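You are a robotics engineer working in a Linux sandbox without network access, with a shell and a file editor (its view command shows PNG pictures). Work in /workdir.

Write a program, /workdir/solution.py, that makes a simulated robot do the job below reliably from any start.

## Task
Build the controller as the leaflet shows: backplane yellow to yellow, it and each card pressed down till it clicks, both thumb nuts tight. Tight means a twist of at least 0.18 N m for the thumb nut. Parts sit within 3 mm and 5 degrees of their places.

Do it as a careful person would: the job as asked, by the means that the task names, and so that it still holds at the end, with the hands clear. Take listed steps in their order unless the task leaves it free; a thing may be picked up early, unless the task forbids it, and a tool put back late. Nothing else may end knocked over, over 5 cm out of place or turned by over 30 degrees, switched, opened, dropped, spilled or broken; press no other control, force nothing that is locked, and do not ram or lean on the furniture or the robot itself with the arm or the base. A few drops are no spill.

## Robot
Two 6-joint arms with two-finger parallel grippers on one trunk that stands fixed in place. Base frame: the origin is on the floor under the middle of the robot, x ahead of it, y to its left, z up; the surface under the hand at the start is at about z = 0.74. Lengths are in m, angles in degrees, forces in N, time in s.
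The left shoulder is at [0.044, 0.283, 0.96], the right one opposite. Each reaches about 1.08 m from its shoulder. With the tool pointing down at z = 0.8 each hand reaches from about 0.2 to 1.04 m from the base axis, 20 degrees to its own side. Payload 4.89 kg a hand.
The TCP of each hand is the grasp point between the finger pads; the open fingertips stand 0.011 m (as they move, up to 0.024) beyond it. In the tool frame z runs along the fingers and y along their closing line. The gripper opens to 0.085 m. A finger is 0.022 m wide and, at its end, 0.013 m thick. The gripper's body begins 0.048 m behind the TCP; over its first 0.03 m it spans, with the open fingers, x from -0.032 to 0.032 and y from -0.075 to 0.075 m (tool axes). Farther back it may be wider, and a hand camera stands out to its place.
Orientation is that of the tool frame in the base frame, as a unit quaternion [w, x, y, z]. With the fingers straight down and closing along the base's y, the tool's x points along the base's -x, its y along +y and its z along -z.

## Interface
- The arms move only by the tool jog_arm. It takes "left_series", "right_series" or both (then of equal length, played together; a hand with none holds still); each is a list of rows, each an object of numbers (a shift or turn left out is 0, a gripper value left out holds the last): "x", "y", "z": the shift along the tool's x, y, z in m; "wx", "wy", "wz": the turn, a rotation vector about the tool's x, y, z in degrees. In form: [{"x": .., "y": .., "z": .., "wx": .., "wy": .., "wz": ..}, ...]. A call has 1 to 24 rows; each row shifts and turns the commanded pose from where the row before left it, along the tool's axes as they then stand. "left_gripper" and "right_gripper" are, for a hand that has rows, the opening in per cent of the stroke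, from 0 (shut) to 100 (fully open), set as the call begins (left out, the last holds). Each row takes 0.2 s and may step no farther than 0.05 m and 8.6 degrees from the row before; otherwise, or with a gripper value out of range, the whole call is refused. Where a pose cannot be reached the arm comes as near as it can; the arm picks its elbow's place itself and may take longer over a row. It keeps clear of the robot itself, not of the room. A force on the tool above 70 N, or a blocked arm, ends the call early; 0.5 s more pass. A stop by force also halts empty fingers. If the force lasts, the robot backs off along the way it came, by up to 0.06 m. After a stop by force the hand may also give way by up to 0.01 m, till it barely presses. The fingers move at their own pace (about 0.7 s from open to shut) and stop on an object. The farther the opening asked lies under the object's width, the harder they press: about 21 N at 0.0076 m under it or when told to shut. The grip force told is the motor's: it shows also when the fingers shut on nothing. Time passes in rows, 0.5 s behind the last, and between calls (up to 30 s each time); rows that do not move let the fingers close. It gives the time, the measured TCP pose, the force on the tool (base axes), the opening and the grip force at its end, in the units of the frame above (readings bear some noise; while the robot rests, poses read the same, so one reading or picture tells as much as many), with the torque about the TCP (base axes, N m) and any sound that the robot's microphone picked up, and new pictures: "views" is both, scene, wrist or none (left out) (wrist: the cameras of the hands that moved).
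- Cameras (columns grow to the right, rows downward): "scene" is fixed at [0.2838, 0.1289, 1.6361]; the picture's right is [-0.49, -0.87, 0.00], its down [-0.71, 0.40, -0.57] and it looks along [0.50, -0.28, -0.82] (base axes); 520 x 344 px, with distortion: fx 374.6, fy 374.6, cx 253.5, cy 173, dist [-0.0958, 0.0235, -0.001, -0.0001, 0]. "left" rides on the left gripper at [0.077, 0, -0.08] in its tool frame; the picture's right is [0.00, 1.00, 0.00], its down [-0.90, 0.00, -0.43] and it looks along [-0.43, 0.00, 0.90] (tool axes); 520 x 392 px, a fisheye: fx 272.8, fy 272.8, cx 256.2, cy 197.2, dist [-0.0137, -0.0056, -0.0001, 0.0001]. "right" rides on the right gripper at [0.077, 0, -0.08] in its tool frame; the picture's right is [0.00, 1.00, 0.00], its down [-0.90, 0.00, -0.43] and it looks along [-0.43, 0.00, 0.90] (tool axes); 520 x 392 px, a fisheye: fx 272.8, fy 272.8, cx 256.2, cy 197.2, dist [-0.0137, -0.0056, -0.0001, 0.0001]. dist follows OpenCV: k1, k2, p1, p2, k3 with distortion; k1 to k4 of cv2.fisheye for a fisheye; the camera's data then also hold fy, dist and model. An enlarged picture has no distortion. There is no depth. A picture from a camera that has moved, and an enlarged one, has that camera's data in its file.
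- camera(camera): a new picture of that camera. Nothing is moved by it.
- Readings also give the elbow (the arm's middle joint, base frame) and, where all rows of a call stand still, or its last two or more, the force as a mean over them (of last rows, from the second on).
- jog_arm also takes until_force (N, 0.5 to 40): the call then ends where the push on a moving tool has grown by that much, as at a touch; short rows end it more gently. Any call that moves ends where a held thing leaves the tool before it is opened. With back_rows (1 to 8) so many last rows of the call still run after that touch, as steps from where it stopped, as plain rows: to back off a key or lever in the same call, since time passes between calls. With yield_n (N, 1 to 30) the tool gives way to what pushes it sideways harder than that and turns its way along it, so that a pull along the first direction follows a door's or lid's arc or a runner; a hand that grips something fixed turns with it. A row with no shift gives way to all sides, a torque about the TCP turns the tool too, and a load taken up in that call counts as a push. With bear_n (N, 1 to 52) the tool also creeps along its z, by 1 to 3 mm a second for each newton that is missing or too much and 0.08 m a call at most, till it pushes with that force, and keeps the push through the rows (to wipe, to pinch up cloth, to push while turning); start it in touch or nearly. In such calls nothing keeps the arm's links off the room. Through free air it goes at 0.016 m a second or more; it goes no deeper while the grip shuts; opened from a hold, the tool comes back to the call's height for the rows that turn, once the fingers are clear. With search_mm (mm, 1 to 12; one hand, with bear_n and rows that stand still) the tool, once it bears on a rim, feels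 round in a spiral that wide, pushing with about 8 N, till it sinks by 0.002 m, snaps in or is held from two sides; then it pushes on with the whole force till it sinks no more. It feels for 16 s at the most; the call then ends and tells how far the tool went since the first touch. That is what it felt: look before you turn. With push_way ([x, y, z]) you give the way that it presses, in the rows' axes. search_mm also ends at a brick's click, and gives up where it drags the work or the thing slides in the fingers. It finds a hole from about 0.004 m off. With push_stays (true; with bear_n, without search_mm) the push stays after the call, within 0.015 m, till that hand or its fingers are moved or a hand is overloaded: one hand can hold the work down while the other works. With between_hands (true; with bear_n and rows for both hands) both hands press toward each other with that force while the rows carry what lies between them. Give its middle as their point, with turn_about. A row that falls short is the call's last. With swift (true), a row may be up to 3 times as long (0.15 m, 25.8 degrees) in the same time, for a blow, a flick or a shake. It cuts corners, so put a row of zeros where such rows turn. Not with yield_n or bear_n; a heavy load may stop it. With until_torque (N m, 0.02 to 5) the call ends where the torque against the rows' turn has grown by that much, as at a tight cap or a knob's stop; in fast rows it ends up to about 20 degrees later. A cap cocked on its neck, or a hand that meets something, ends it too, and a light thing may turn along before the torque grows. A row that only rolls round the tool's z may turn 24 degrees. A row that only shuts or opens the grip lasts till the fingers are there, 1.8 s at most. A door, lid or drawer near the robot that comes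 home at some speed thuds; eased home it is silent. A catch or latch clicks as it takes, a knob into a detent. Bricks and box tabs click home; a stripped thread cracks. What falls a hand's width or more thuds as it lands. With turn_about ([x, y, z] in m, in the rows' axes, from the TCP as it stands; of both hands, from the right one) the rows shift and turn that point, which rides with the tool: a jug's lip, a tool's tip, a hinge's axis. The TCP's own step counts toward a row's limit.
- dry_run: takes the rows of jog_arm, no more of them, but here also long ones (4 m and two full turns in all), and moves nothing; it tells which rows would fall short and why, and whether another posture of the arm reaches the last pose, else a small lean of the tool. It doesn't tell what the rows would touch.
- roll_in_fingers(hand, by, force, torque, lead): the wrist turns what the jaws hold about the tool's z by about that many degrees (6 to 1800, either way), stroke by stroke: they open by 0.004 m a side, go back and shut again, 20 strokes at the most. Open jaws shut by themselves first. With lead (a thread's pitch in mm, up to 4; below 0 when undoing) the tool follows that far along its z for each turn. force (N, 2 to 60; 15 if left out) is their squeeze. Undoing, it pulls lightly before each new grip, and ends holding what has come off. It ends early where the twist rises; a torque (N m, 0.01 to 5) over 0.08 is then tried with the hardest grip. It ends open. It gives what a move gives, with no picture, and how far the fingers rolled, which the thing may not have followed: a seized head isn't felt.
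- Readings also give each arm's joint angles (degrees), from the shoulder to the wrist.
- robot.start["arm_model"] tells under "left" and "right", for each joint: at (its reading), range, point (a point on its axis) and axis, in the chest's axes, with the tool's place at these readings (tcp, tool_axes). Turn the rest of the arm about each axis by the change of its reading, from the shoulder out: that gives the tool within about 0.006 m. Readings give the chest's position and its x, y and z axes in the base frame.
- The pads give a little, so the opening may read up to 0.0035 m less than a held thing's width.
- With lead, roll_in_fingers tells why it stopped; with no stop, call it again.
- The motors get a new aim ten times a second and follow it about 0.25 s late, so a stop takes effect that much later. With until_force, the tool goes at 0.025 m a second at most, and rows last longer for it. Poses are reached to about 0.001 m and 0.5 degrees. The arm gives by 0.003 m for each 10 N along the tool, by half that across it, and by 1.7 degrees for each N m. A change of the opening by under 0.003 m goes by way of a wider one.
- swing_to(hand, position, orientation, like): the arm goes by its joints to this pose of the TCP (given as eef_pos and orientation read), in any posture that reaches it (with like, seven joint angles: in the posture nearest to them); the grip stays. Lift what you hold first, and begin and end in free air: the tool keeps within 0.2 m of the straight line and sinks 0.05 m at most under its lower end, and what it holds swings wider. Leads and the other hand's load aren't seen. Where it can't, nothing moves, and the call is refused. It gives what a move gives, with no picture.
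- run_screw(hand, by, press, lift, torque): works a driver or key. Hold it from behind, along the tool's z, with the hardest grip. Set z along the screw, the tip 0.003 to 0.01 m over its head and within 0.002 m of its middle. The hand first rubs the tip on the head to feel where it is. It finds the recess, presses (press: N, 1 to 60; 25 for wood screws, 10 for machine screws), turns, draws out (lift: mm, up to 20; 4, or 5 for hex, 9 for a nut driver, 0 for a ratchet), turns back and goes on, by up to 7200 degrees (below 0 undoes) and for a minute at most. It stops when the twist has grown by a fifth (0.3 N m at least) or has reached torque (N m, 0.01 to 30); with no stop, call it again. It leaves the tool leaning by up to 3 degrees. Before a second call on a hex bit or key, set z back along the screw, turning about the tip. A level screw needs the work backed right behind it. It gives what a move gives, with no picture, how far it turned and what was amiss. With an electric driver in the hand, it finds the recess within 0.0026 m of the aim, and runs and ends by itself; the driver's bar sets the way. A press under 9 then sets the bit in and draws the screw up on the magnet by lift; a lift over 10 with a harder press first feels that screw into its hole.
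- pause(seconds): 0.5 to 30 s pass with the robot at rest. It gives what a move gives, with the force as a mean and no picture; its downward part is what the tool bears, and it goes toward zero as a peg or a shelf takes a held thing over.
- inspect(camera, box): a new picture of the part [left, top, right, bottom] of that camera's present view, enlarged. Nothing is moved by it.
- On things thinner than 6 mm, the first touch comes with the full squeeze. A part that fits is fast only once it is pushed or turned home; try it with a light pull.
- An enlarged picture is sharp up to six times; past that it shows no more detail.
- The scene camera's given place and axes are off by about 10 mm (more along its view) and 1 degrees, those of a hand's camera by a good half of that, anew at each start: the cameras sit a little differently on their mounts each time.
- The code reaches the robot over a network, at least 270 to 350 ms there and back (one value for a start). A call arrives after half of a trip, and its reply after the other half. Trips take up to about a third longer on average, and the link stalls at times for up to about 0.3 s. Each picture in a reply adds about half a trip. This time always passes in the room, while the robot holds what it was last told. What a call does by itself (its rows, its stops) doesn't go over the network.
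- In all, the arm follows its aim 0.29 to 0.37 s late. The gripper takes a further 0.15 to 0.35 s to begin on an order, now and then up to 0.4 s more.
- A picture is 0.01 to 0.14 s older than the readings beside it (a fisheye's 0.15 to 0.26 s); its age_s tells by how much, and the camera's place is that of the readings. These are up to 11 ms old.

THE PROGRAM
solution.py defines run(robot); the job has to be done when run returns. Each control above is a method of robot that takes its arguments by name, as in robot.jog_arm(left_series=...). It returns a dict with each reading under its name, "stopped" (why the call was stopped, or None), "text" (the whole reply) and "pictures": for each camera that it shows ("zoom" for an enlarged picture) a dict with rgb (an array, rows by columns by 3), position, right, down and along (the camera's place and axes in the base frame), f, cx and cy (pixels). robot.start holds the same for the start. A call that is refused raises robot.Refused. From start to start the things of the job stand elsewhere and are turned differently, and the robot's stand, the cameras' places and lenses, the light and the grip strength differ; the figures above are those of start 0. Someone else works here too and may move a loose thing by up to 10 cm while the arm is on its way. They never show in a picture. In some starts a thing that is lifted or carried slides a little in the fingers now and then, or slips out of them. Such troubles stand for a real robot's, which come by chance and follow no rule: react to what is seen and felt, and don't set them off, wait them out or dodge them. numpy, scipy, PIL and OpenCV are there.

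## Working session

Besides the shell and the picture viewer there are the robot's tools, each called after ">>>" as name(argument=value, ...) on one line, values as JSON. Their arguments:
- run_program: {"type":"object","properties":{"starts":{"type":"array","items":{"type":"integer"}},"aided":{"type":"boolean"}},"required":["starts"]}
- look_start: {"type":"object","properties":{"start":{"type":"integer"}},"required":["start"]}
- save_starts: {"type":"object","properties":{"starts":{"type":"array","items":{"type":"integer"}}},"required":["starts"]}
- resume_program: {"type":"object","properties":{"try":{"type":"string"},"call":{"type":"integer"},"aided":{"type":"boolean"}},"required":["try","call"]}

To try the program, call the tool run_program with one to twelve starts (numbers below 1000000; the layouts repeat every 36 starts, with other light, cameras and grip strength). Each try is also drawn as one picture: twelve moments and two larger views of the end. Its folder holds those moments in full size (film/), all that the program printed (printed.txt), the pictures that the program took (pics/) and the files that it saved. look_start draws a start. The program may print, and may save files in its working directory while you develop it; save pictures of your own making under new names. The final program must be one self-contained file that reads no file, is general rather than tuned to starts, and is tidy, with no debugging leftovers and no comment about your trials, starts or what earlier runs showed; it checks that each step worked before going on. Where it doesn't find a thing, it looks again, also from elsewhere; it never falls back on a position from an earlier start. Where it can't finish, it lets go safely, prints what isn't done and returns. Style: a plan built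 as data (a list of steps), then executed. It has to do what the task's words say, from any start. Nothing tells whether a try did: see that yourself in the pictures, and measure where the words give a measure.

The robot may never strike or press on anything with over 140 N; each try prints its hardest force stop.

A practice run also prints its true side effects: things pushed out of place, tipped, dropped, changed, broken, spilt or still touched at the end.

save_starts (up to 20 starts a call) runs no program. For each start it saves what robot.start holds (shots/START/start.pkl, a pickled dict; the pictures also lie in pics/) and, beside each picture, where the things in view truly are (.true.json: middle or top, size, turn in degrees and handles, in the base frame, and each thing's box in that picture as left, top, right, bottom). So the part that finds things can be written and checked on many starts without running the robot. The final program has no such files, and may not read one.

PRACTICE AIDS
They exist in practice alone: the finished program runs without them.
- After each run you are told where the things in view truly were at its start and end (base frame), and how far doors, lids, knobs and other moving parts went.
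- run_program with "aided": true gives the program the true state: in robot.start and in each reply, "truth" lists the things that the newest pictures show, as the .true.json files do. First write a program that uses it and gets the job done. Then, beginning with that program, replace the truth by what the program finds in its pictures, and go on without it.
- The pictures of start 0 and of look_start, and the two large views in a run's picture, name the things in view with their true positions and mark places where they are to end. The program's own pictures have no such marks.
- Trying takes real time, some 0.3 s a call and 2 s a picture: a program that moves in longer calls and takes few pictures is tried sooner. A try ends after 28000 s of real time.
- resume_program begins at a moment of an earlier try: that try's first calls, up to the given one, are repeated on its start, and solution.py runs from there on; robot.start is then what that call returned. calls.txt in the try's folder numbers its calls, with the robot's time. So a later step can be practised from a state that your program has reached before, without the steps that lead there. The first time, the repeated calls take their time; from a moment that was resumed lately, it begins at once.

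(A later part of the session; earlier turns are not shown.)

```bash
cd /workdir; cat src/a_geometry.py src/b_shapes.py
```

```text
"""Builds the controller of the leaflet: backplane, six cards, filter, fan, bar and two thumb nuts.

Lengths are in mm and angles in degrees; poses are 4 x 4 matrices. Parts are found by fitting
their edges to the pictures of the hand cameras, which are first calibrated on the fingers.
"""
import collections
import contextlib
import functools
import itertools
import re
from dataclasses import dataclass, replace

import cv2
import numpy as np
from scipy.ndimage import median_filter
from scipy.optimize import linear_sum_assignment
from scipy.spatial.transform import Rotation

TABLE = 740.0
SIDES = ("right", "left")


class Trouble(Exception):
    """A step did not go as it should."""


# ---------------------------------------------------------------- poses

def pose(x=0.0, y=0.0, z=0.0, yaw=0.0):
    c, s = np.cos(np.radians(yaw)), np.sin(np.radians(yaw))
    return np.array([[c, -s, 0, x], [s, c, 0, y], [0, 0, 1, z], [0, 0, 0, 1.0]])


def turn(x=0.0, y=0.0, z=0.0):
    """The pose of a rotation vector."""
    T = np.eye(4)
    T[:3, :3] = cv2.Rodrigues(np.radians([float(x), float(y), float(z)]))[0]
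    return T


def twist(v):
    """The pose of a shift and a rotation vector."""
    T = turn(*v[3:])
    T[:3, 3] = v[:3]
    return T


def untwist(T):
    return np.r_[T[:3, 3], Rotation.from_matrix(T[:3, :3]).as_rotvec(degrees=True)]


def inv(T):
    out = np.eye(4)
    out[:3, :3] = T[:3, :3].T
    out[:3, 3] = -T[:3, :3].T @ T[:3, 3]
    return out


def apply(T, points):
    return np.asarray(points, float) @ T[:3, :3].T + T[:3, 3]


def nudged(T, v):
    """T shifted and turned about its own origin, along the base's axes."""
    out = turn(*v[3:]) @ T
    out[:3, 3] = T[:3, 3] + v[:3]
    return out


def offset(A, B):
    """The nudge that takes A to B."""
    spin = Rotation.from_matrix(B[:3, :3] @ A[:3, :3].T).as_rotvec(degrees=True)
    return np.r_[B[:3, 3] - A[:3, 3], spin]


def raised(T, height):
    return pose(z=height) @ T


def backed(T, way):
    """A tool pose drawn back along the fingers."""
    return T @ pose(z=-way)


def on_table(T):
    return pose(*T[:2, 3], TABLE, yaw_of(T))


def yaw_of(T):
    return np.degrees(np.arctan2(T[1, 0], T[0, 0]))


def tilt_of(T):
    return np.degrees(np.arccos(np.clip(T[..., 2, 2], -1, 1)))


def wrap(angle):
    return (angle + 180) % 360 - 180


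def norm(v):
    return float(np.linalg.norm(v))


def lengths(vectors):
    return np.linalg.norm(vectors, axis=-1)


DOWN = np.diag([-1.0, 1, -1, 1])
PAD_MIDDLE = pose(z=15)
MOUNT = pose(77, 0, -80) @ turn(y=-25.5) @ pose(yaw=90)


# ---------------------------------------------------------------- shapes

def box(x, y, z):
    """A box from three ranges; a single number stands for a range to both sides."""
    return np.array([np.sort([-r, r] if np.isscalar(r) else r) for r in (x, y, z)], float).T


def mirrored(axis, *boxes):
    flip = np.where(np.arange(3) == "xy".index(axis), -1, 1)
    return [*boxes, *(np.sort(b * flip, axis=0) for b in boxes)]


def shifted(boxes, xs):
    return [b + [x, 0, 0] for x in xs for b in boxes]


def ring(x, z, radius, count=12):
    angles = np.linspace(0, 2 * np.pi, count + 1)
    points = np.c_[x + radius * np.cos(angles), radius * np.sin(angles), np.full(count + 1, z)]
    return list(zip(points, points[1:]))


def corners(b):
    return np.array(list(itertools.product(*b.T)))


def outline(boxes):
    return [(c[i], c[i | bit]) for c in map(corners, boxes) for i in range(8) for bit in (1, 2, 4) if not i & bit]


def dotted(lines, spacing):
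    """The lines cut into short pieces."""
    pieces = []
    for a, b in np.array(lines, float):
        count = max(1, round(norm(b - a) / spacing))
        pieces += [a + np.outer([k + 0.12, k + 0.88], b - a) / count for k in range(count)]
    return np.array(pieces)


def hidden(points, eye, boxes):
    """Which of the points the boxes hide from the eye."""
    rays = (eye - points).T
    rays = 1 / np.where(np.abs(rays) < 1e-9, 1e-9, rays)[:, None]
    low, high = ((boxes[:, k].T[..., None] + inset - points.T[:, None]) * rays for k, inset in ((0, 0.15), (1, -0.15)))
    enter, leave = np.minimum(low, high).max(0), np.maximum(low, high).min(0)
    return ((enter < leave) & (leave > 0) & (enter < 1)).any(0)


def spots(xs, ys, z):
    return [(x, y, z) for x in xs for y in ys]


class Shape:
    """Solid boxes, and the pieces of edge and coloured spots by which they are recognised."""

    def __init__(self, boxes, lines=None, spacing=8.0, **colours):
        self.boxes = np.array(boxes)
        self.pieces = dotted(outline(boxes) if lines is None else lines, spacing)
        self.colours = {colour: np.array(points, float) for colour, points in colours.items()}
        self.bounds = np.array([self.boxes[:, 0].min(0), self.boxes[:, 1].max(0)])
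        self.middle = self.bounds.mean(0)

    def holding(self, part, slot, *colours):
        """This shape with a part that stands in one of its slots."""
        shift = [slot, 0, HOLDER_FLOOR]
        both = Shape(np.r_[self.boxes, part.boxes + shift], **self.colours,
                     **{colour: part.colours[colour] + shift for colour in colours})
        both.pieces = np.r_[self.pieces, part.pieces + shift]
        return both


@dataclass(eq=False)
class Thing:
    """A thing in the room. Its pose is given in the frame of the arm or thing that holds it, else in the base's."""
    name: str
    shape: Shape
    pose: np.ndarray = None
    holder: object = None
    step: object = None

    @property
    def place(self):
        return self.holder.place @ self.pose if self.holder else self.pose

    @property
    def pivot(self):
        """The frame, given in its own, along and about which it may be out of place."""
        return inv(self.pose) @ PAD_MIDDLE if isinstance(self.holder, Arm) else pose(*self.shape.middle)

    def twisted(self, v):
        return self.pose @ self.pivot @ twist(v) @ inv(self.pivot)

    def hand_to(self, holder):
        self.pose, self.holder = inv(holder.place) @ self.place if holder else self.place, holder


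# Each part's origin is the middle of its underside. In the finished controller all parts lie as
# the cage does: x along it, away from its yellow end.
CARD_SLOTS = (-98, -70, -42, -14, 14, 42)
FAN_SLOT, FILTER_SLOT, STUD = 78, 104, 124
RACK_SLOTS, STAND_SLOTS, HOLDER_FLOOR = (-85, -51, -17, 17, 51, 85), (25, -25), 5


def cage_shape():
    frame = [box(130, 58, (0.5, 6.5)), *mirrored("y", box(130, (54, 58), (45.3, 57))),
             *mirrored("x", box((118.3, 130), 54, (6.5, 57)), box((118.3, 130), 10.7, (57, 101.3))),
             *shifted(mirrored("y", box(4.6, (46.4, 53.8), (6.5, 58.2))), CARD_SLOTS + (FAN_SLOT, FILTER_SLOT)),
             box((-116.8, -113), 45, (6.5, 12)), box((56, 60), 45, (6.5, 12)),
             *mirrored("y", box((-113, 56), (41.1, 45), (6.5, 12)))]
    marks = [((x + side, -58, 57), (x + side, -54, 57)) for x in CARD_SLOTS for side in (-9, 9)]
    return Shape(frame + shifted([box(3, 3, (101, 118))], (-STUD, STUD)), outline(frame) + marks,
                 yellow=spots([-124], [-45, -35, -25, 25, 35, 45], 57))


def holder_shape(length, slots):
    guides = shifted(mirrored("y", box(4.8, (46, 53.8), (4.2, 39))), slots)
    return Shape([box(length, 56, (0, 4.2)), *mirrored("y", box(11.4, (56, 77.3), (0, 2))), *guides],
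                 dark=spots([5 - length, 0, length - 5], [-45, -20, 20, 45], 4.2), white=spots([-7, 7], [-72, 72], 2))


def card_shape(colour, parts_depth):
    board, handle = box(0.9, 49.8, (8.5, 73)), box(5.8, 23.6, (69.7, 86.6))
    tab, parts = box(0.9, (-35, 22.5), (0, 8.5)), box((0.9, parts_depth), 33, (17, 56))
    coloured = (spots([0], [-16, -8, 0, 8, 16], 86.6) + spots([-5.8], [-12, -6, 0, 6, 12], 80)
                + spots([-0.9, 0.9], [-42, 42], 30) + spots([-0.9, 0.9], [-42, 42], 64))
    return Shape([handle, board, tab, parts], outline([handle, board]), 5.0, **{colour: coloured})


def cassette_shape(thickness, colour):
    handle, body = box(min(thickness, 5.9), 23.5, (79.2, 93.4)), box(thickness, 43.8, (0, 79.2))
    coloured = (spots([0], [-16, 0, 16], 93.4) + spots([0], [-35, 35], 79.2)
                + spots([-thickness, thickness], [-40, 40], 10) + spots([-thickness, thickness], [-40, 40], 55))
    return Shape([handle, body, *mirrored("y", box(0.8, (43.8, 50), (2, 69.5)))], spacing=5.0, **{colour: coloured})


def backplane_shape():
    solid = [box(83.8, 41, (0, 1.6)), *shifted([box(5.3, (-38.4, 26.4), (1.6, 11.2))], range(-70, 71, 28))]
    slots = [((x + side, -34, 11.2), (x + side, 22, 11.2)) for x in range(-70, 71, 28) for side in (-1.5, 1.5)]
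    return Shape(solid, outline(solid) + slots, yellow=spots([-80], range(-30, 31, 15), 1.6),
                 green=spots(range(-56, 57, 28), [-25, 0, 35], 1.6))


def bar_shape():
    solid = [box(135, 8.9, (0, 9.7))]
    return Shape(solid, outline(solid) + ring(-STUD, 9.7, 3.9, 8) + ring(STUD, 9.7, 3.9, 8),
                 even=spots(range(-105, 106, 15), [0], 9.7), bare=spots(range(-120, 121, 20), [-26, 26], 0))


def nut_shape():
    wheel = [box(x, y, (5, 13.6)) for x, y in ((12.2, 4.5), (4.5, 12.2), (9.1, 9.1))]
    rings = [ring(0, z, *size) for z, *size in ((13.6, 13.4, 16), (5, 13.4, 16), (13.6, 3.5, 8), (0, 6.5), (0, 3.5, 8))]
    return Shape(wheel + [box(4.4, 4.4, (0, 5))], sum(rings, []),
                 yellow=[point for z in (13.6, 5) for point, _ in ring(0, z, 9.5, 6)])


def pads_shape():
    """The pads of the open fingers and the rim of the palm, in the tool frame."""
    lines = np.array([((11, 49.2, -26.4), (11, 49.2, 7)), ((11, 44.1, -26.4), (11, 44.1, 7)),
                      ((-11, 42.7, -24.4), (-11, 42.7, 7)), ((-7, 42.7, 11.1), (7, 42.7, 11.1)),
                      ((8.7, 44.2, 10.6), (8.7, 49.2, 10.6)), ((11, 44.5, -26.4), (11, 49.7, -26.4)),
                      ((15, 10, -52.1), (15, 19, -52.1))])
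    return Shape([box(1, 1, (-200, -199))], [*lines, *(lines * [1, -1, 1])], 4.0)


CAGE, BACKPLANE, BAR, NUT, PADS = cage_shape(), backplane_shape(), bar_shape(), nut_shape(), pads_shape()
RACK, STAND = holder_shape(102, RACK_SLOTS), holder_shape(50, STAND_SLOTS)
FAN, FILTER = cassette_shape(8.8, "dark"), cassette_shape(3.9, "orange")
CARDS = {colour: card_shape(colour, depth) for colour, depth in dict(red=12, blue=4, white=4, green=4, yellow=11).items()}
LOADED_RACK = functools.reduce(lambda rack, slot: rack.holding(CARDS["blue"], slot), RACK_SLOTS, RACK)
LOADED_STAND = STAND.holding(FAN, STAND_SLOTS[0]).holding(FILTER, STAND_SLOTS[1], "orange")
FULL_CAGE = Shape([box(130, 58, (0, 60)), box(110, 50, (60, 90)), box(135, 24, (90, 112))])


def hand_in_view(opening):
    """Boxes that cover what the fingers and the palm hide from the hand's own camera."""
    inner, tip = opening / 2 + 0.3, fingertip(opening)
    return np.array(mirrored("y", box(12, (inner, inner + 7.5), (-20, tip + 1)),
                             box(12, (inner + 7, inner + 14), (-20, tip - 4)),
                             box(19, (inner - 0.12 * opening, inner + 42), (-80, tip - 38)))
                    + [box(16, 45, (-80, -51))])
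```

```bash
cd /workdir; cat src/c_arm.py
```

```text
# ---------------------------------------------------------------- arms

SHOULDER = {"left": np.array([60.0, 420, 960]), "right": np.array([60.0, -420, 960])}
UPPER_ARM, FOREARM, WRIST_SIDE, WRIST_LINK, HAND_LENGTH = 425.0, 392.0, 134.0, 100.0, 242.0
STROKE = 85.0


def fingertip(opening):
    """How far the fingertips stand beyond the TCP."""
    return float(np.interp(opening, [0, 15, 26, 38, 51, 68, 85], [24, 24, 23.6, 22.7, 21.1, 17, 10.7]))


@dataclass
class Posture:
    """Where the arm's links lie, with the elbow up, for a pose of the tool or for each of many."""
    heading: np.ndarray
    spare: np.ndarray
    roll: np.ndarray
    joints: tuple


def posture(side, T):
    inward = 1 if side == "right" else -1
    wrist = T[..., :3, 3] - HAND_LENGTH * T[..., :3, 2]
    away = wrist - SHOULDER[side]
    heading = np.arctan2(away[..., 1], away[..., 0]) - inward * np.arcsin(
        np.minimum(1, WRIST_SIDE / lengths(away[..., :2])))
    across = np.stack([-np.sin(heading), np.cos(heading), 0 * heading], -1)
    link = np.cross(T[..., :3, 2], across)
    link /= np.maximum(lengths(link), 1e-9)[..., None]
    knuckle = wrist - WRIST_LINK * link
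    end = knuckle - inward * WRIST_SIDE * across
    span = end - SHOULDER[side]
    reach = lengths(span)[..., None]
    along = np.minimum(UPPER_ARM, (UPPER_ARM ** 2 - FOREARM ** 2 + reach ** 2) / (2 * reach))
    elbow = SHOULDER[side] + (span * along + np.cross(span, across) * np.sqrt(UPPER_ARM ** 2 - along ** 2)) / reach
    roll = np.arctan2(-(link * T[..., :3, 1]).sum(-1), -(link * T[..., :3, 0]).sum(-1))
    spare = np.minimum(UPPER_ARM + FOREARM - reach, reach - 230)[..., 0]
    return Posture(np.degrees(heading), spare, np.degrees(roll), (wrist, knuckle, end, elbow))


def lean_and_yaw(side, T):
    """A tool pose as a yaw within the wrist's range, and a lean from the vertical that turns with it."""
    axis = np.cross([0, 0, -1.0], T[:3, 2])
    lean = axis / max(norm(axis), 1e-12) * np.degrees(np.arctan2(norm(axis), -T[2, 2]))
    yaw = yaw_of(turn(*-lean) @ T @ DOWN)
    arm = posture(side, T)
    near = arm.heading + arm.roll
    return np.r_[apply(pose(yaw=-yaw), lean), near + wrap(yaw - near)]


def between(side, A, B, step=45.0, angle=8.0):
    """Poses from A to B that never take the wrist through the end of its range."""
    a, b = lean_and_yaw(side, A), lean_and_yaw(side, B)
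    count = int(np.ceil(max(norm(B[:3, 3] - A[:3, 3]) / step, 1.04 * norm(b - a) / angle, 1e-6)))
    poses = []
    for share in np.arange(1, count + 1) / count:
        v = a + (b - a) * share
        poses.append(pose(*A[:3, 3] + (B[:3, 3] - A[:3, 3]) * share, v[3]) @ turn(*v[:3]) @ DOWN)
    return poses


class Arm:
    """One arm. Its moves are relative, so a Kalman filter keeps track of the commanded pose."""

    READING = np.diag([1.0] * 3 + [0.18 ** 2] * 3)

    def __init__(self, robot, side, sounds):
        self.robot, self.side, self.sounds = robot, side, sounds
        self.reply = robot.start
        self.mount, self.table_colour, self.pinch = MOUNT, None, 0.0
        self.resync()

    def read(self, name):
        return np.array(self.reply[f"{self.side}_{name}"], float)

    @property
    def place(self):
        return self.T

    @property
    def measured(self):
        w, x, y, z = self.read("orientation")
        T = pose(*self.read("eef_pos") * 1000)
        T[:3, :3] = Rotation.from_quat([x, y, z, w]).as_matrix()
        return T

    @property
    def width(self):
        return float(self.read("width")) * 1000

    @property
    def force(self):
        return self.read("ft_force")

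    @property
    def dropped(self):
        return self.width < self.pinch / 2

    def resync(self):
        self.T, self.doubt, self.seen_at = self.measured, self.READING.copy(), self.measured

    def advance(self, T):
        x, y, z = np.radians(T[:3, 3] - self.T[:3, 3])
        F = np.eye(6)
        F[:3, 3:] = [[0, z, -y], [-z, 0, x], [y, -x, 0]]
        self.T, self.doubt = T, F @ self.doubt @ F.T + self.READING * 1e-3

    def correct(self, pace):
        """Takes in the newest reading, if it is a fresh one of an unloaded arm. After a quick move it counts less."""
        if norm(self.force) > 3.5 or norm(offset(self.seen_at, self.measured)) < 8:
            return
        self.seen_at = self.measured
        error = offset(self.T, self.measured)
        if norm(error[:3]) > 5 + pace / 4 or norm(error[3:]) > 1.5:
            return self.resync()
        gain = self.doubt @ np.linalg.inv(self.doubt + self.READING + np.diag([(pace / 12) ** 2] * 3 + [0] * 3))
        self.T, self.doubt = nudged(self.T, gain @ error), self.doubt - gain @ self.doubt

    def listen(self, reply):
        self.sounds.update(re.findall(r"\w+", " ".join(re.findall(r"heard: (.*)", reply["text"]))))
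        return reply

    def take(self, reply):
        self.reply = self.listen(reply)
        return reply

    def jog(self, rows, opening=None, **options):
        options[f"{self.side}_series"] = rows
        if opening is not None:
            options[f"{self.side}_gripper"] = float(np.clip(opening / STROKE * 100, 0, 100))
        return self.take(self.robot.jog_arm(**options))

    def follow(self, poses, opening=None, **options):
        """Goes through the poses, one a row. Tells whether it got to the last."""
        steps = [untwist(inv(A) @ B) for A, B in zip([self.T] + poses, poses)]
        pace = max(norm(v[:3]) + 4 * norm(v[3:]) for v in steps)
        while steps:
            chunk, steps = steps[:24], steps[24:]
            rows = [dict(zip(("x", "y", "z", "wx", "wy", "wz"), map(float, np.r_[v[:3] / 1000, v[3:]])))
                    for v in chunk]
            track = list(itertools.accumulate(map(twist, chunk), np.matmul, initial=self.T))
            reply = self.jog(rows, opening, **options)
            stop = reply["stopped"] or ""
            if self.dropped:
                self.resync()
                raise Trouble("the part slipped out of the fingers")
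            if "as was asked" in stop and "row's line" in stop:
                row = int(re.search(r"row (\d+)", stop).group(1))
                self.stop_between(track[max(0, row - 3)], track[row])
                return False
            if stop or "out of reach" in reply["text"]:
                self.resync()
                raise Trouble(f"the {self.side} arm was held up ({stop or 'out of reach'})")
            self.advance(track[-1])
        self.correct(pace)
        return True

    def stop_between(self, A, B):
        way = offset(A, B)
        length = norm(way[:3])
        if length < 0.1:
            return self.resync()
        line = np.r_[way[:3] / length, 0, 0, 0]
        self.advance(nudged(A, way * (offset(A, self.measured) @ line) / length))
        self.doubt += np.outer(line, line) * 1.0

    def move(self, *targets, step=45.0, angle=8.0, rest=1, opening=None, **options):
        poses = [self.T]
        for target in targets:
            poses += between(self.side, poses[-1], target, step, angle)
        return self.follow(poses[1:] + [poses[-1]] * rest, opening, **options)

    def feel(self, target, force, step=4.0):
        """Moves slowly toward the target. Tells whether it met something on the way."""
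        return not self.move(target, step=step, angle=2.0, rest=0, until_force=force)

    def grip(self, opening):
        self.pinch = 0.0
        self.jog([{"x": 0.0}] * 2, opening)
```

```bash
cd /workdir; cat src/d_fitting.py src/d_fitting2.py
```

```text
# ---------------------------------------------------------------- fitting shapes to pictures

VIEW_DOUBT = (0.5, 0.5, 0.5, 0.1, 0.1, 0.1)
HUES = {"red": (0, 14), "orange": (22, 9), "yellow": (43, 10), "green": (143, 25), "blue": (230, 20)}


class View:
    """A picture of a hand camera, with the pose that the tool had: as commanded, unless it was read well off that."""

    def __init__(self, arm, picture):
        read = pose(*np.multiply(picture["position"], 1000))
        read[:3, :3] = np.transpose([picture["right"], picture["down"], picture["along"]])
        error = offset(arm.T, read @ inv(MOUNT))
        share = norm(error[:3]) ** 2 / (norm(error[:3]) ** 2 + 1.6 ** 2)
        self.arm, self.opening = arm, arm.width
        self.tool = nudged(arm.T, error * np.repeat([share, 0.8], 3))
        self.f, self.centre = picture["f"], np.array([picture["cx"], picture["cy"]])
        self.lens = picture.get("dist") if picture.get("model") == "fisheye" else None
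        self.rgb = cv2.GaussianBlur(picture["rgb"].astype(np.float32), (0, 0), 0.7)
        self.tones = 16 * np.sqrt(self.rgb + 4)

    @property
    def camera(self):
        return self.tool @ self.arm.mount

    def frame_of(self, thing):
        """The thing's pose in the camera's frame."""
        return inv(self.arm.mount) @ thing.pose if thing.holder is self.arm else inv(self.camera) @ thing.place

    def project(self, points):
        flat = points[..., :2] / np.maximum(points[..., 2:], 1e-3)
        if self.lens is not None:
            radius = np.maximum(np.linalg.norm(flat, axis=-1, keepdims=True), 1e-9)
            angle = np.arctan(radius)
            flat = flat / radius * angle * np.polyval(np.r_[self.lens[::-1], 1], angle ** 2)
        return flat * self.f + self.centre

    def within(self, pixels, margin=3):
        inside = ((pixels > margin) & (pixels < np.array(self.rgb.shape[1::-1]) - 1 - margin)).all(-1)
        return inside if self.lens is None else inside & (np.linalg.norm(pixels - self.centre, axis=-1) < 270)

    def clear(self, points, things):
        """Which of the points (camera frame) neither the things nor the hand hide."""
        seen = ~hidden(apply(self.arm.mount, points), self.arm.mount[:3, 3], hand_in_view(self.opening))
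        for thing in things:
            back = inv(self.frame_of(thing))
            local = apply(back, points)
            behind = seen & hidden(local, back[:3, 3], thing.shape.bounds[None])
            if behind.any():
                seen[behind] = ~hidden(local[behind], back[:3, 3], thing.shape.boxes)
        return seen

    def shows(self, points, things):
        """The pixels of the points (camera frame), and which of them are in sight."""
        pixels = self.project(points)
        seen = self.within(pixels)
        seen[seen] = self.clear(points[seen], things)
        return pixels, seen

    def likeness(self, colour):
        """How much each pixel has that colour, from 0 to 1, judged against the table's."""
        hue, tint, light = cv2.split(cv2.cvtColor(self.rgb / self.arm.table_colour, cv2.COLOR_RGB2HSV))
        if colour in HUES:
            middle, width = HUES[colour]
            return np.exp(-(wrap(hue - middle) / width) ** 2) * ramp(tint, 0.08, 0.3)
        grey = ramp(tint, 0.3, 0.15)
        if colour == "dark":
            return grey * ramp(light, 0.75, 0.55)
        if colour == "white":
            return grey * ramp(light, 0.85, 1.15)
        spread = np.abs(light - cv2.blur(light, (3, 3))) if colour == "even" else cv2.blur(
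            np.abs(light - cv2.blur(light, (5, 5))), (3, 3))
        even = ramp(spread, 0.04, 0.01) * ramp(light, 0.5, 0.7)
        return even * (grey if colour == "even" else ramp(tint, 0.1, 0.05))


def ramp(value, zero, one):
    return np.clip((value - zero) / (one - zero), 0, 1)


def sample(image, pixels):
    grid = np.ascontiguousarray(pixels, np.float32).reshape(len(pixels), -1, 2)
    return cv2.remap(image, grid, None, cv2.INTER_LINEAR, borderMode=cv2.BORDER_REPLICATE).reshape(
        pixels.shape[:-1] + image.shape[2:])


class Trace:
    """The pieces of edge that a view shows of a thing and of what it holds, and the picture's edges beside each."""

    def __init__(self, view, thing, things, reach):
        self.view, self.thing, self.frame = view, thing, view.frame_of(thing) @ thing.pivot
        riders = [apply(rider.pose, rider.shape.pieces) for rider in things if rider.holder is thing]
        ends = apply(view.frame_of(thing), np.concatenate([thing.shape.pieces] + riders))
        pixels = view.project(ends)
        run = pixels[:, 1] - pixels[:, 0]
        shown = view.within(pixels).all(1) & (np.linalg.norm(run, axis=1) > 2)
        if thing.shape is not PADS:
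            shown[shown] = view.clear(ends[shown].reshape(-1, 3), things).reshape(-1, 2).all(1)
        self.count = int(shown.sum())
        if not self.count:
            return
        self.points, pixels, run = ends[shown].mean(1), pixels[shown], run[shown]
        normal = run[:, ::-1] * [-1, 1] / np.linalg.norm(run, axis=1, keepdims=True)
        middle = view.project(self.points)
        self.slope = np.stack([((view.project(self.points + 0.01 * axis) - middle) * normal).sum(1) / 0.01
                               for axis in np.eye(3)], 1)
        if thing.holder is view.arm and thing.shape is not PADS:
            # An edge that is seen nearly from the pads' plane tells nothing of a slide along them.
            own = self.slope @ self.frame[:3, :3]
            self.slope = (own * (np.abs(own) > 0.14 * lengths(own)[:, None])) @ self.frame[:3, :3].T
        beside = np.arange(-reach - 1.0, reach + 1.1, 0.5)
        strip = (middle[:, None, None] + run[:, None, None] * np.linspace(-0.5, 0.5, 7)[:, None, None]
                 + normal[:, None, None] * beside[:, None])
        profile = sample(view.tones, strip).mean(1)
        steep = np.linalg.norm(profile[:, 2:] - profile[:, :-2], axis=2)
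        before, here, after = steep[:, :-2], steep[:, 1:-1], steep[:, 2:]
        self.strength = np.minimum(here / 14, 1) * ((here >= before) & (here > after) & (here > 2.5))
        self.beside = beside[2:-2] + np.clip(0.25 * (before - after) / np.minimum(before - 2 * here + after, -1e-6),
                                             -0.25, 0.25)
        self.reach = reach

    def lever(self, frame):
        """Pixels that each piece moves for a twist of its thing in that frame (given in the camera's)."""
        slope = self.slope @ frame[:3, :3]
        return np.c_[slope, np.radians(np.cross(apply(inv(frame), self.points), slope))]

    def nearest(self):
        """How far beside each piece its edge lies, and how plain that is."""
        best = (np.sqrt(self.strength) * np.exp(-2 * (self.beside / self.reach) ** 2)).argmax(1)
        rows = np.arange(self.count)
        return self.beside[rows, best], self.strength[rows, best]

    def votes(self, twists):
        """How many pieces meet an edge after each of these twists of the thing."""
        echo = cv2.GaussianBlur(self.strength.astype(np.float32), (0, 0), 2.5, sigmaY=0.01)
        echo = np.pad(echo - echo.mean(1, keepdims=True), ((0, 0), (1, 1)))
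        shifts = (twists @ self.lever(self.frame).T).astype(np.float32)
        columns = np.clip(np.rint(2 * shifts + echo.shape[1] // 2), 0, echo.shape[1] - 1).astype(np.int16)
        return echo[np.arange(self.count), columns].sum(1)


def traces_of(views, wanted, things, reach):
    traces = [Trace(view, thing, things, reach) for view in views for thing in wanted]
    return [trace for trace in traces if trace.count]


def sweep(view, thing, things, spans, count=1):
    """Poses of the thing, within spans about its pivot, at which many of its edges meet the picture's."""
    spans = np.array(spans, float)
    probe = Trace(view, thing, things, 1)
    if not probe.count:
        return [thing.pose]
    pixels = np.abs(probe.lever(probe.frame)) * spans
    steps = np.minimum(np.ceil(np.percentile(pixels, 75, axis=0) / 1.5), 15).astype(int)
    grid = np.array(list(itertools.product(*(np.arange(-n, n + 1) for n in steps))))
    shares = grid / np.maximum(steps, 1)
    trace = Trace(view, thing, things, int(min(np.percentile(pixels.sum(1), 90), 70)) + 3)
    votes = trace.votes(shares * spans)
    votes, poses = votes - 0.03 * votes.max() * (shares ** 2).sum(1), []
    for _ in range(count):
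        best = votes.argmax()
        poses.append(thing.twisted(spans * shares[best]))
        votes[np.abs(grid - grid[best]).max(1) < 3] = -np.inf
    return poses


def fit(views, wanted, things, reaches=(5, 4, 3, 2, 2), mount_doubt=None):
    """Moves the wanted things, each within its doubt, till their edges lie on those of the views.

    With mount_doubt the camera's mount and the views' poses are fitted too.
    """
    doubts = [doubt for doubt in wanted.values()]
    if mount_doubt is not None:
        doubts += [VIEW_DOUBT] * len(views) + [mount_doubt]
    prior = np.diag(np.maximum(np.concatenate(doubts), 1e-4) ** -2.0)
    moved = np.zeros(len(prior))
    for reach in reaches:
        traces = traces_of(views, wanted, things, reach)
        if not traces:
            return
        blocks = []
        for trace in traces:
            block = np.zeros((trace.count, len(doubts), 6))
            block[:, list(wanted).index(trace.thing)] = trace.lever(trace.frame)
            if mount_doubt is not None:
                block[:, -1] = -trace.lever(np.eye(4))
                if trace.thing.holder is not trace.view.arm:
                    block[:, len(wanted) + views.index(trace.view)] = -trace.lever(inv(trace.view.arm.mount))
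            blocks.append(block.reshape(trace.count, -1))
        J = np.concatenate(blocks)
        gaps, trust = np.concatenate([trace.nearest() for trace in traces], axis=1)
        step = np.zeros(len(prior))
        for _ in range(6):
            weighted = J.T * trust / (1 + ((gaps - J @ step) / (0.22 * reach)) ** 2)
            step = np.linalg.solve(weighted @ J + prior, weighted @ gaps - prior @ moved)
        moved += step
        changes = step.reshape(-1, 6)
        for thing, change in zip(wanted, changes):
            thing.pose = thing.twisted(change)
        if mount_doubt is not None:
            for view, change in zip(views, changes[len(wanted):]):
                view.tool = view.tool @ twist(change)
            views[0].arm.mount = views[0].arm.mount @ twist(changes[-1])


def support(views, thing, things):
    """The share of the thing's edges in view that lie on edges of the pictures."""
    found = [trace.nearest() for trace in traces_of(views, [thing], things, 3)]
    gaps, trust = np.concatenate(found + [np.zeros((2, 2))], axis=1)
    return float(np.mean((np.abs(gaps) < 1.2) * np.minimum(2 * trust, 1)))


def match(view, thing, things, spans, doubt):
    """Moves the thing to the pose within the spans that the view supports best."""
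    trials = []
    for thing.pose in [thing.pose] + sweep(view, thing, things, spans, 4):
        fit([view], {thing: doubt}, things, (6, 4, 3, 2, 2))
        trials.append((support([view], thing, things) + 0.02 * (not trials), thing.pose))
    thing.pose = max(trials, key=lambda trial: trial[0])[1]


def colour_match(views, thing, things, default=0):
    """How well the thing's coloured spots agree with the views, by the worst colour in sight; else the default."""
    matches = []
    for colour, points in thing.shape.colours.items():
        values = []
        for view in views:
            pixels, seen = view.shows(apply(view.frame_of(thing), points), things)
            values += list(sample(view.likeness(colour), pixels[:, None])[seen, 0])
        if values:
            matches.append(np.mean(values))
    return float(min(matches, default=default))


def recognised(views, thing, things):
    return support(views, thing, things) > 0.5 and colour_match(views, thing, things, 1) > 0.12


def calibrate(view):
    """Finds where the camera sits on its hand from a view of the open fingers. Tells how well that went."""
    arm = view.arm
    pads = Thing("pads", PADS, np.eye(4), arm)
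    trials = []
    for depth in range(-20, 21, 4):
        arm.mount = MOUNT @ pose(z=depth)
        arm.mount = inv(sweep(view, pads, [], (10, 10, 0, 0, 0, 0))[0]) @ arm.mount
        fit([view], {pads: np.zeros(6)}, [], (8, 6, 4, 3, 2, 2), mount_doubt=(3, 3, 3, 0.7, 0.7, 0.7))
        trials.append((support([view], pads, []), arm.mount))
    share, arm.mount = max(trials, key=lambda trial: trial[0])
    return share


# ---------------------------------------------------------------- searching the table

CELL = 3.0
BENCH = np.stack(np.meshgrid(np.arange(480, 1170, CELL), np.arange(-840, 480, CELL), indexing="ij"), -1)


def bench_map(views, things, height, feature):
    """A feature of the views, laid on the level plane at that height and averaged. It is 0 where none sees."""
    points = np.dstack([BENCH, np.full(BENCH.shape[:2], TABLE + height)])
    total = weights = 0
    for view in views:
        local = apply(inv(view.camera), points)
        coarse = local[1::3, 1::3]
        seen = view.shows(coarse.reshape(-1, 3), things)[1].reshape(coarse.shape[:2])
        weight = cv2.resize(seen.astype(np.float32), BENCH.shape[1::-1]) ** 2 / (local ** 2).sum(2) ** 2
        total, weights = total + weight * feature(view, view.project(local)), weights + weight
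    return total / np.maximum(weights, 1e-20)


def edge_feature(view, pixels):
    """Edges as complex numbers: their plainness, turned by twice their direction."""
    tones = sample(view.tones, pixels)
    square = ((cv2.Sobel(tones, -1, 0, 1) + 1j * cv2.Sobel(tones, -1, 1, 0)) ** 2).mean(2)
    return -square / (np.abs(square) + 40 ** 2)


def seen_from_above(shape):
    """The middles and directions of a shape's level edges that show from above, grouped by height."""
    pieces = shape.pieces[np.abs(shape.pieces[:, 0, 2] - shape.pieces[:, 1, 2]) < 0.1]
    pieces = pieces[~hidden(pieces.mean(1) + [0, 0, 0.3], np.array([0, 0, 1e6]), shape.boxes * [1.001, 1.001, 1])]
    pieces = pieces[::max(1, len(pieces) // 120)]
    middles, runs = pieces.mean(1), pieces[:, 1] - pieces[:, 0]
    return middles, np.exp(2j * np.arctan2(runs[:, 1], runs[:, 0]))


def search(views, shape, things, count=4):
    """Likely poses of a shape that stands on the table, the best first."""
    middles, directions = seen_from_above(shape)
    levels = np.round(middles[:, 2] / 5) * 5
    edges = {level: bench_map(views, things, level, edge_feature) for level in set(levels)}
    margin = 50
    edges = {level: [np.pad(cv2.GaussianBlur(part.astype(np.float32), (0, 0), 0.7), margin)
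                     for part in (image.real, image.imag)] for level, image in edges.items()}
    layers = []
    for colour, points in shape.colours.items():
        image = bench_map(views, things, points[0, 2], lambda view, pixels: sample(view.likeness(colour), pixels))
        layers.append((np.pad(image.astype(np.float32), margin), points, 0.5 / len(points) / len(shape.colours)))
    rows, columns = BENCH.shape[:2]
    best, best_yaw = np.zeros((rows, columns), np.float32), np.zeros((rows, columns))
    for yaw in np.arange(0, 360, 360 if shape is NUT else 2.5):
        score = np.zeros((rows, columns), np.float32)

        def add(image, point, weight):
            i, j = np.rint(apply(pose(yaw=yaw), point)[:2] / CELL).astype(int) + margin
            cv2.scaleAdd(image[i:i + rows, j:j + columns], weight, score, score)

        for middle, level, direction in zip(middles, levels, directions * np.exp(2j * np.radians(yaw))):
            add(edges[level][0], middle, direction.real / len(middles))
            add(edges[level][1], middle, direction.imag / len(middles))
        for image, points, weight in layers:
            for point in points:
                add(image, point, weight)
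        best_yaw[score > best], best = yaw, np.maximum(best, score)
    poses = []
    for _ in range(count):
        cell = np.unravel_index(best.argmax(), best.shape)
        poses.append((float(best[cell]), pose(*BENCH[cell], TABLE, best_yaw[cell])))
        best[np.linalg.norm(BENCH - BENCH[cell], axis=2) < 25] = 0
    return poses


def table_colour(views):
    """The colour of the table, which fills most of the bench."""
    points = np.c_[BENCH[70:160:3, ::3].reshape(-1, 2), np.full(BENCH[70:160:3, ::3].size // 2, TABLE)]
    colours = []
    for view in views:
        pixels, seen = view.shows(apply(inv(view.camera), points), [])
        colours.append(sample(view.rgb, pixels[seen][:, None])[:, 0])
    return np.median(np.concatenate(colours), axis=0)


# ---------------------------------------------------------------- searching the space around a spot

BINS = 12
LINES = np.array([pose(yaw=137.508 * k)[:3, :3] @ (np.sqrt(1 - z * z), 0, z) for k, z in enumerate(np.linspace(0, 1, 110))])


def edge_maps(view, size):
    """For each direction in the picture, how much nearer each pixel is to such an edge than those around it."""
    square = ((cv2.Sobel(view.tones, -1, 1, 0) + 1j * cv2.Sobel(view.tones, -1, 0, 1)) ** 2).mean(2)
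    plain, disc = ramp(np.abs(square) ** 0.5, 10, 35), cv2.getStructuringElement(cv2.MORPH_ELLIPSE, (round(size) | 1,) * 2)
    maps = []
    for angle in np.arange(BINS) * 2 * np.pi / BINS:
        along = (plain * ramp(-np.cos(np.angle(square) - angle), 0.55, 0.9)).astype(np.float32)
        near = cv2.GaussianBlur(cv2.dilate(along, disc), (0, 0), size / 4)
        maps.append(near - 0.7 * cv2.GaussianBlur(near, (0, 0), 2.5 * size))
    return np.array(maps)


class Space:
    """A grid of points over the table, with what the views show at each that the known things don't account for."""

    def __init__(self, views, things, spot, spacing):
        steps = np.arange(-40, 40) * spacing
        z, x, y = np.meshgrid(TABLE + np.arange(0, 80 + 30 * spacing, spacing), spot[0] + steps, spot[1] + steps, indexing="ij")
        self.views, self.spacing, self.strides = views, spacing, np.array([80, 1, 80 * 80])
        self.points = np.stack([x, y, z], -1).reshape(-1, 3)
        self.depth = np.full(len(self.points), np.inf)
        for thing in things:
            local = apply(inv(thing.place), self.points)
            near = np.flatnonzero(((local > thing.shape.bounds[0] - 4) & (local < thing.shape.bounds[1] + 4)).all(1))
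            for low, high in thing.shape.boxes:
                self.depth[near] = np.minimum(self.depth[near], np.maximum(low - local[near], local[near] - high).max(1))
        self.pixels, self.slopes, seen = [], [], []
        for view in views:
            local = apply(inv(view.camera), self.points)
            pixels = view.project(local)
            coarse = local.reshape(z.shape + (3,))[::2, ::2, ::2]
            shown = view.shows(coarse.reshape(-1, 3), things)[1].reshape(coarse.shape[:3])
            seen.append(shown.repeat(2, 0).repeat(2, 1).repeat(2, 2)[:len(z)].ravel() & view.within(pixels))
            columns, rows = np.rint(np.where(seen[-1][:, None], pixels, 0)).astype(np.int32).T
            self.pixels.append(rows * view.rgb.shape[1] + columns)
            self.slopes.append(np.array([(view.project(local + axis) - pixels) @ (1, 1j)
                                         for axis in view.camera[:3, :3]], np.complex64))
        self.weights = (seen / np.maximum(np.sum(seen, 0), 2.5)).astype(np.float32)

    def volume(self, values):
        """The views' values averaged, as bytes. What lies in a known thing counts against, what lies on it counts nothing."""
        mean = (self.weights * values).sum(0)
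        mean = np.where(self.depth < -1.5, -1, np.where(self.depth < 2, np.minimum(mean, 0), mean))
        return np.rint(100 + 100 * mean).astype(np.uint16)

    def edges(self):
        """A volume for the edges along each of the LINES."""
        maps = [edge_maps(view, self.spacing * np.median(np.abs(slopes).max(0))).reshape(BINS, -1)
                for view, slopes in zip(self.views, self.slopes)]
        return [self.volume([edge[np.rint(np.angle(line @ slopes) * (BINS / np.pi)).astype(int) % BINS, pixels]
                             for edge, slopes, pixels in zip(maps, self.slopes, self.pixels)])
                for line in LINES.astype(np.float32)]

    def colour(self, colour):
        return self.volume([1.3 * cv2.blur(view.likeness(colour), (5, 5)).ravel()[pixels] - 0.3
                            for view, pixels in zip(self.views, self.pixels)])


def attitudes(shape, spacing):
    """Rotations that move the shape's corners by about two spacings each. Half turns about its z are left out."""
    half = np.ptp(shape.bounds, axis=0) / 2
    step, roll_step = np.degrees(2 * spacing / half.max()), min(45, np.degrees(2 * spacing / np.sort(half)[1]))
    angles = [(yaw, pitch, roll) for pitch in np.linspace(-90, 90, round(180 / step) | 1)
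              for yaw in np.arange(0, 180, step / max(np.cos(np.radians(pitch)), 0.05))
              for roll in np.linspace(0, 360, 4 * round(90 / roll_step), endpoint=False)]
    return Rotation.from_euler("ZYX", angles, degrees=True).as_matrix() @ pose(yaw=90 * (half[1] > half[0]))[:3, :3]


def search_space(views, shape, things, spot, count=30):
    """Likely poses of a shape that lies anyhow near the spot, the best first."""
    space = Space(views, things, spot, 2.0 if shape is NUT else 4.0)
    pieces = shape.pieces[np.linspace(0, len(shape.pieces) - 1, 50).astype(int)]
    runs, (colour, coloured) = pieces[:, 1] - pieces[:, 0], next(iter(shape.colours.items()))
    points = np.r_[pieces.mean(1), coloured[::max(1, len(coloured) // 9)]] - shape.middle
    edges, tint, found = space.edges(), space.colour(colour), []
    for R in attitudes(shape, space.spacing):
        shifts = np.rint(points @ R.T / space.spacing).astype(int) @ space.strides
        first, last = -shifts.min(), len(tint) - shifts.max()
        if first >= last:
            continue
        total = np.zeros(last - first, np.uint16)
        volumes = [edges[k] for k in np.abs(runs @ R.T @ LINES.T).argmax(1)]
        for shift, volume in itertools.zip_longest(shifts, volumes, fillvalue=tint):
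            total += volume[first + shift:last + shift]
        best = total.argmax()
        T = np.eye(4)
        T[:3] = np.c_[R, space.points[first + best] - R @ shape.middle]
        found.append((float(total[best]), T))
    scores, poses = map(np.array, zip(*found))
    outlines, chosen = shape.pieces[::10, 0] @ poses[:, :3, :3].transpose(0, 2, 1) + poses[:, None, :3, 3], []
    for _ in range(count):
        best = scores.argmax()
        chosen.append(poses[best])
        scores[lengths(outlines - outlines[best]).max(1) < 4.5 * space.spacing] = -np.inf
    return chosen
```

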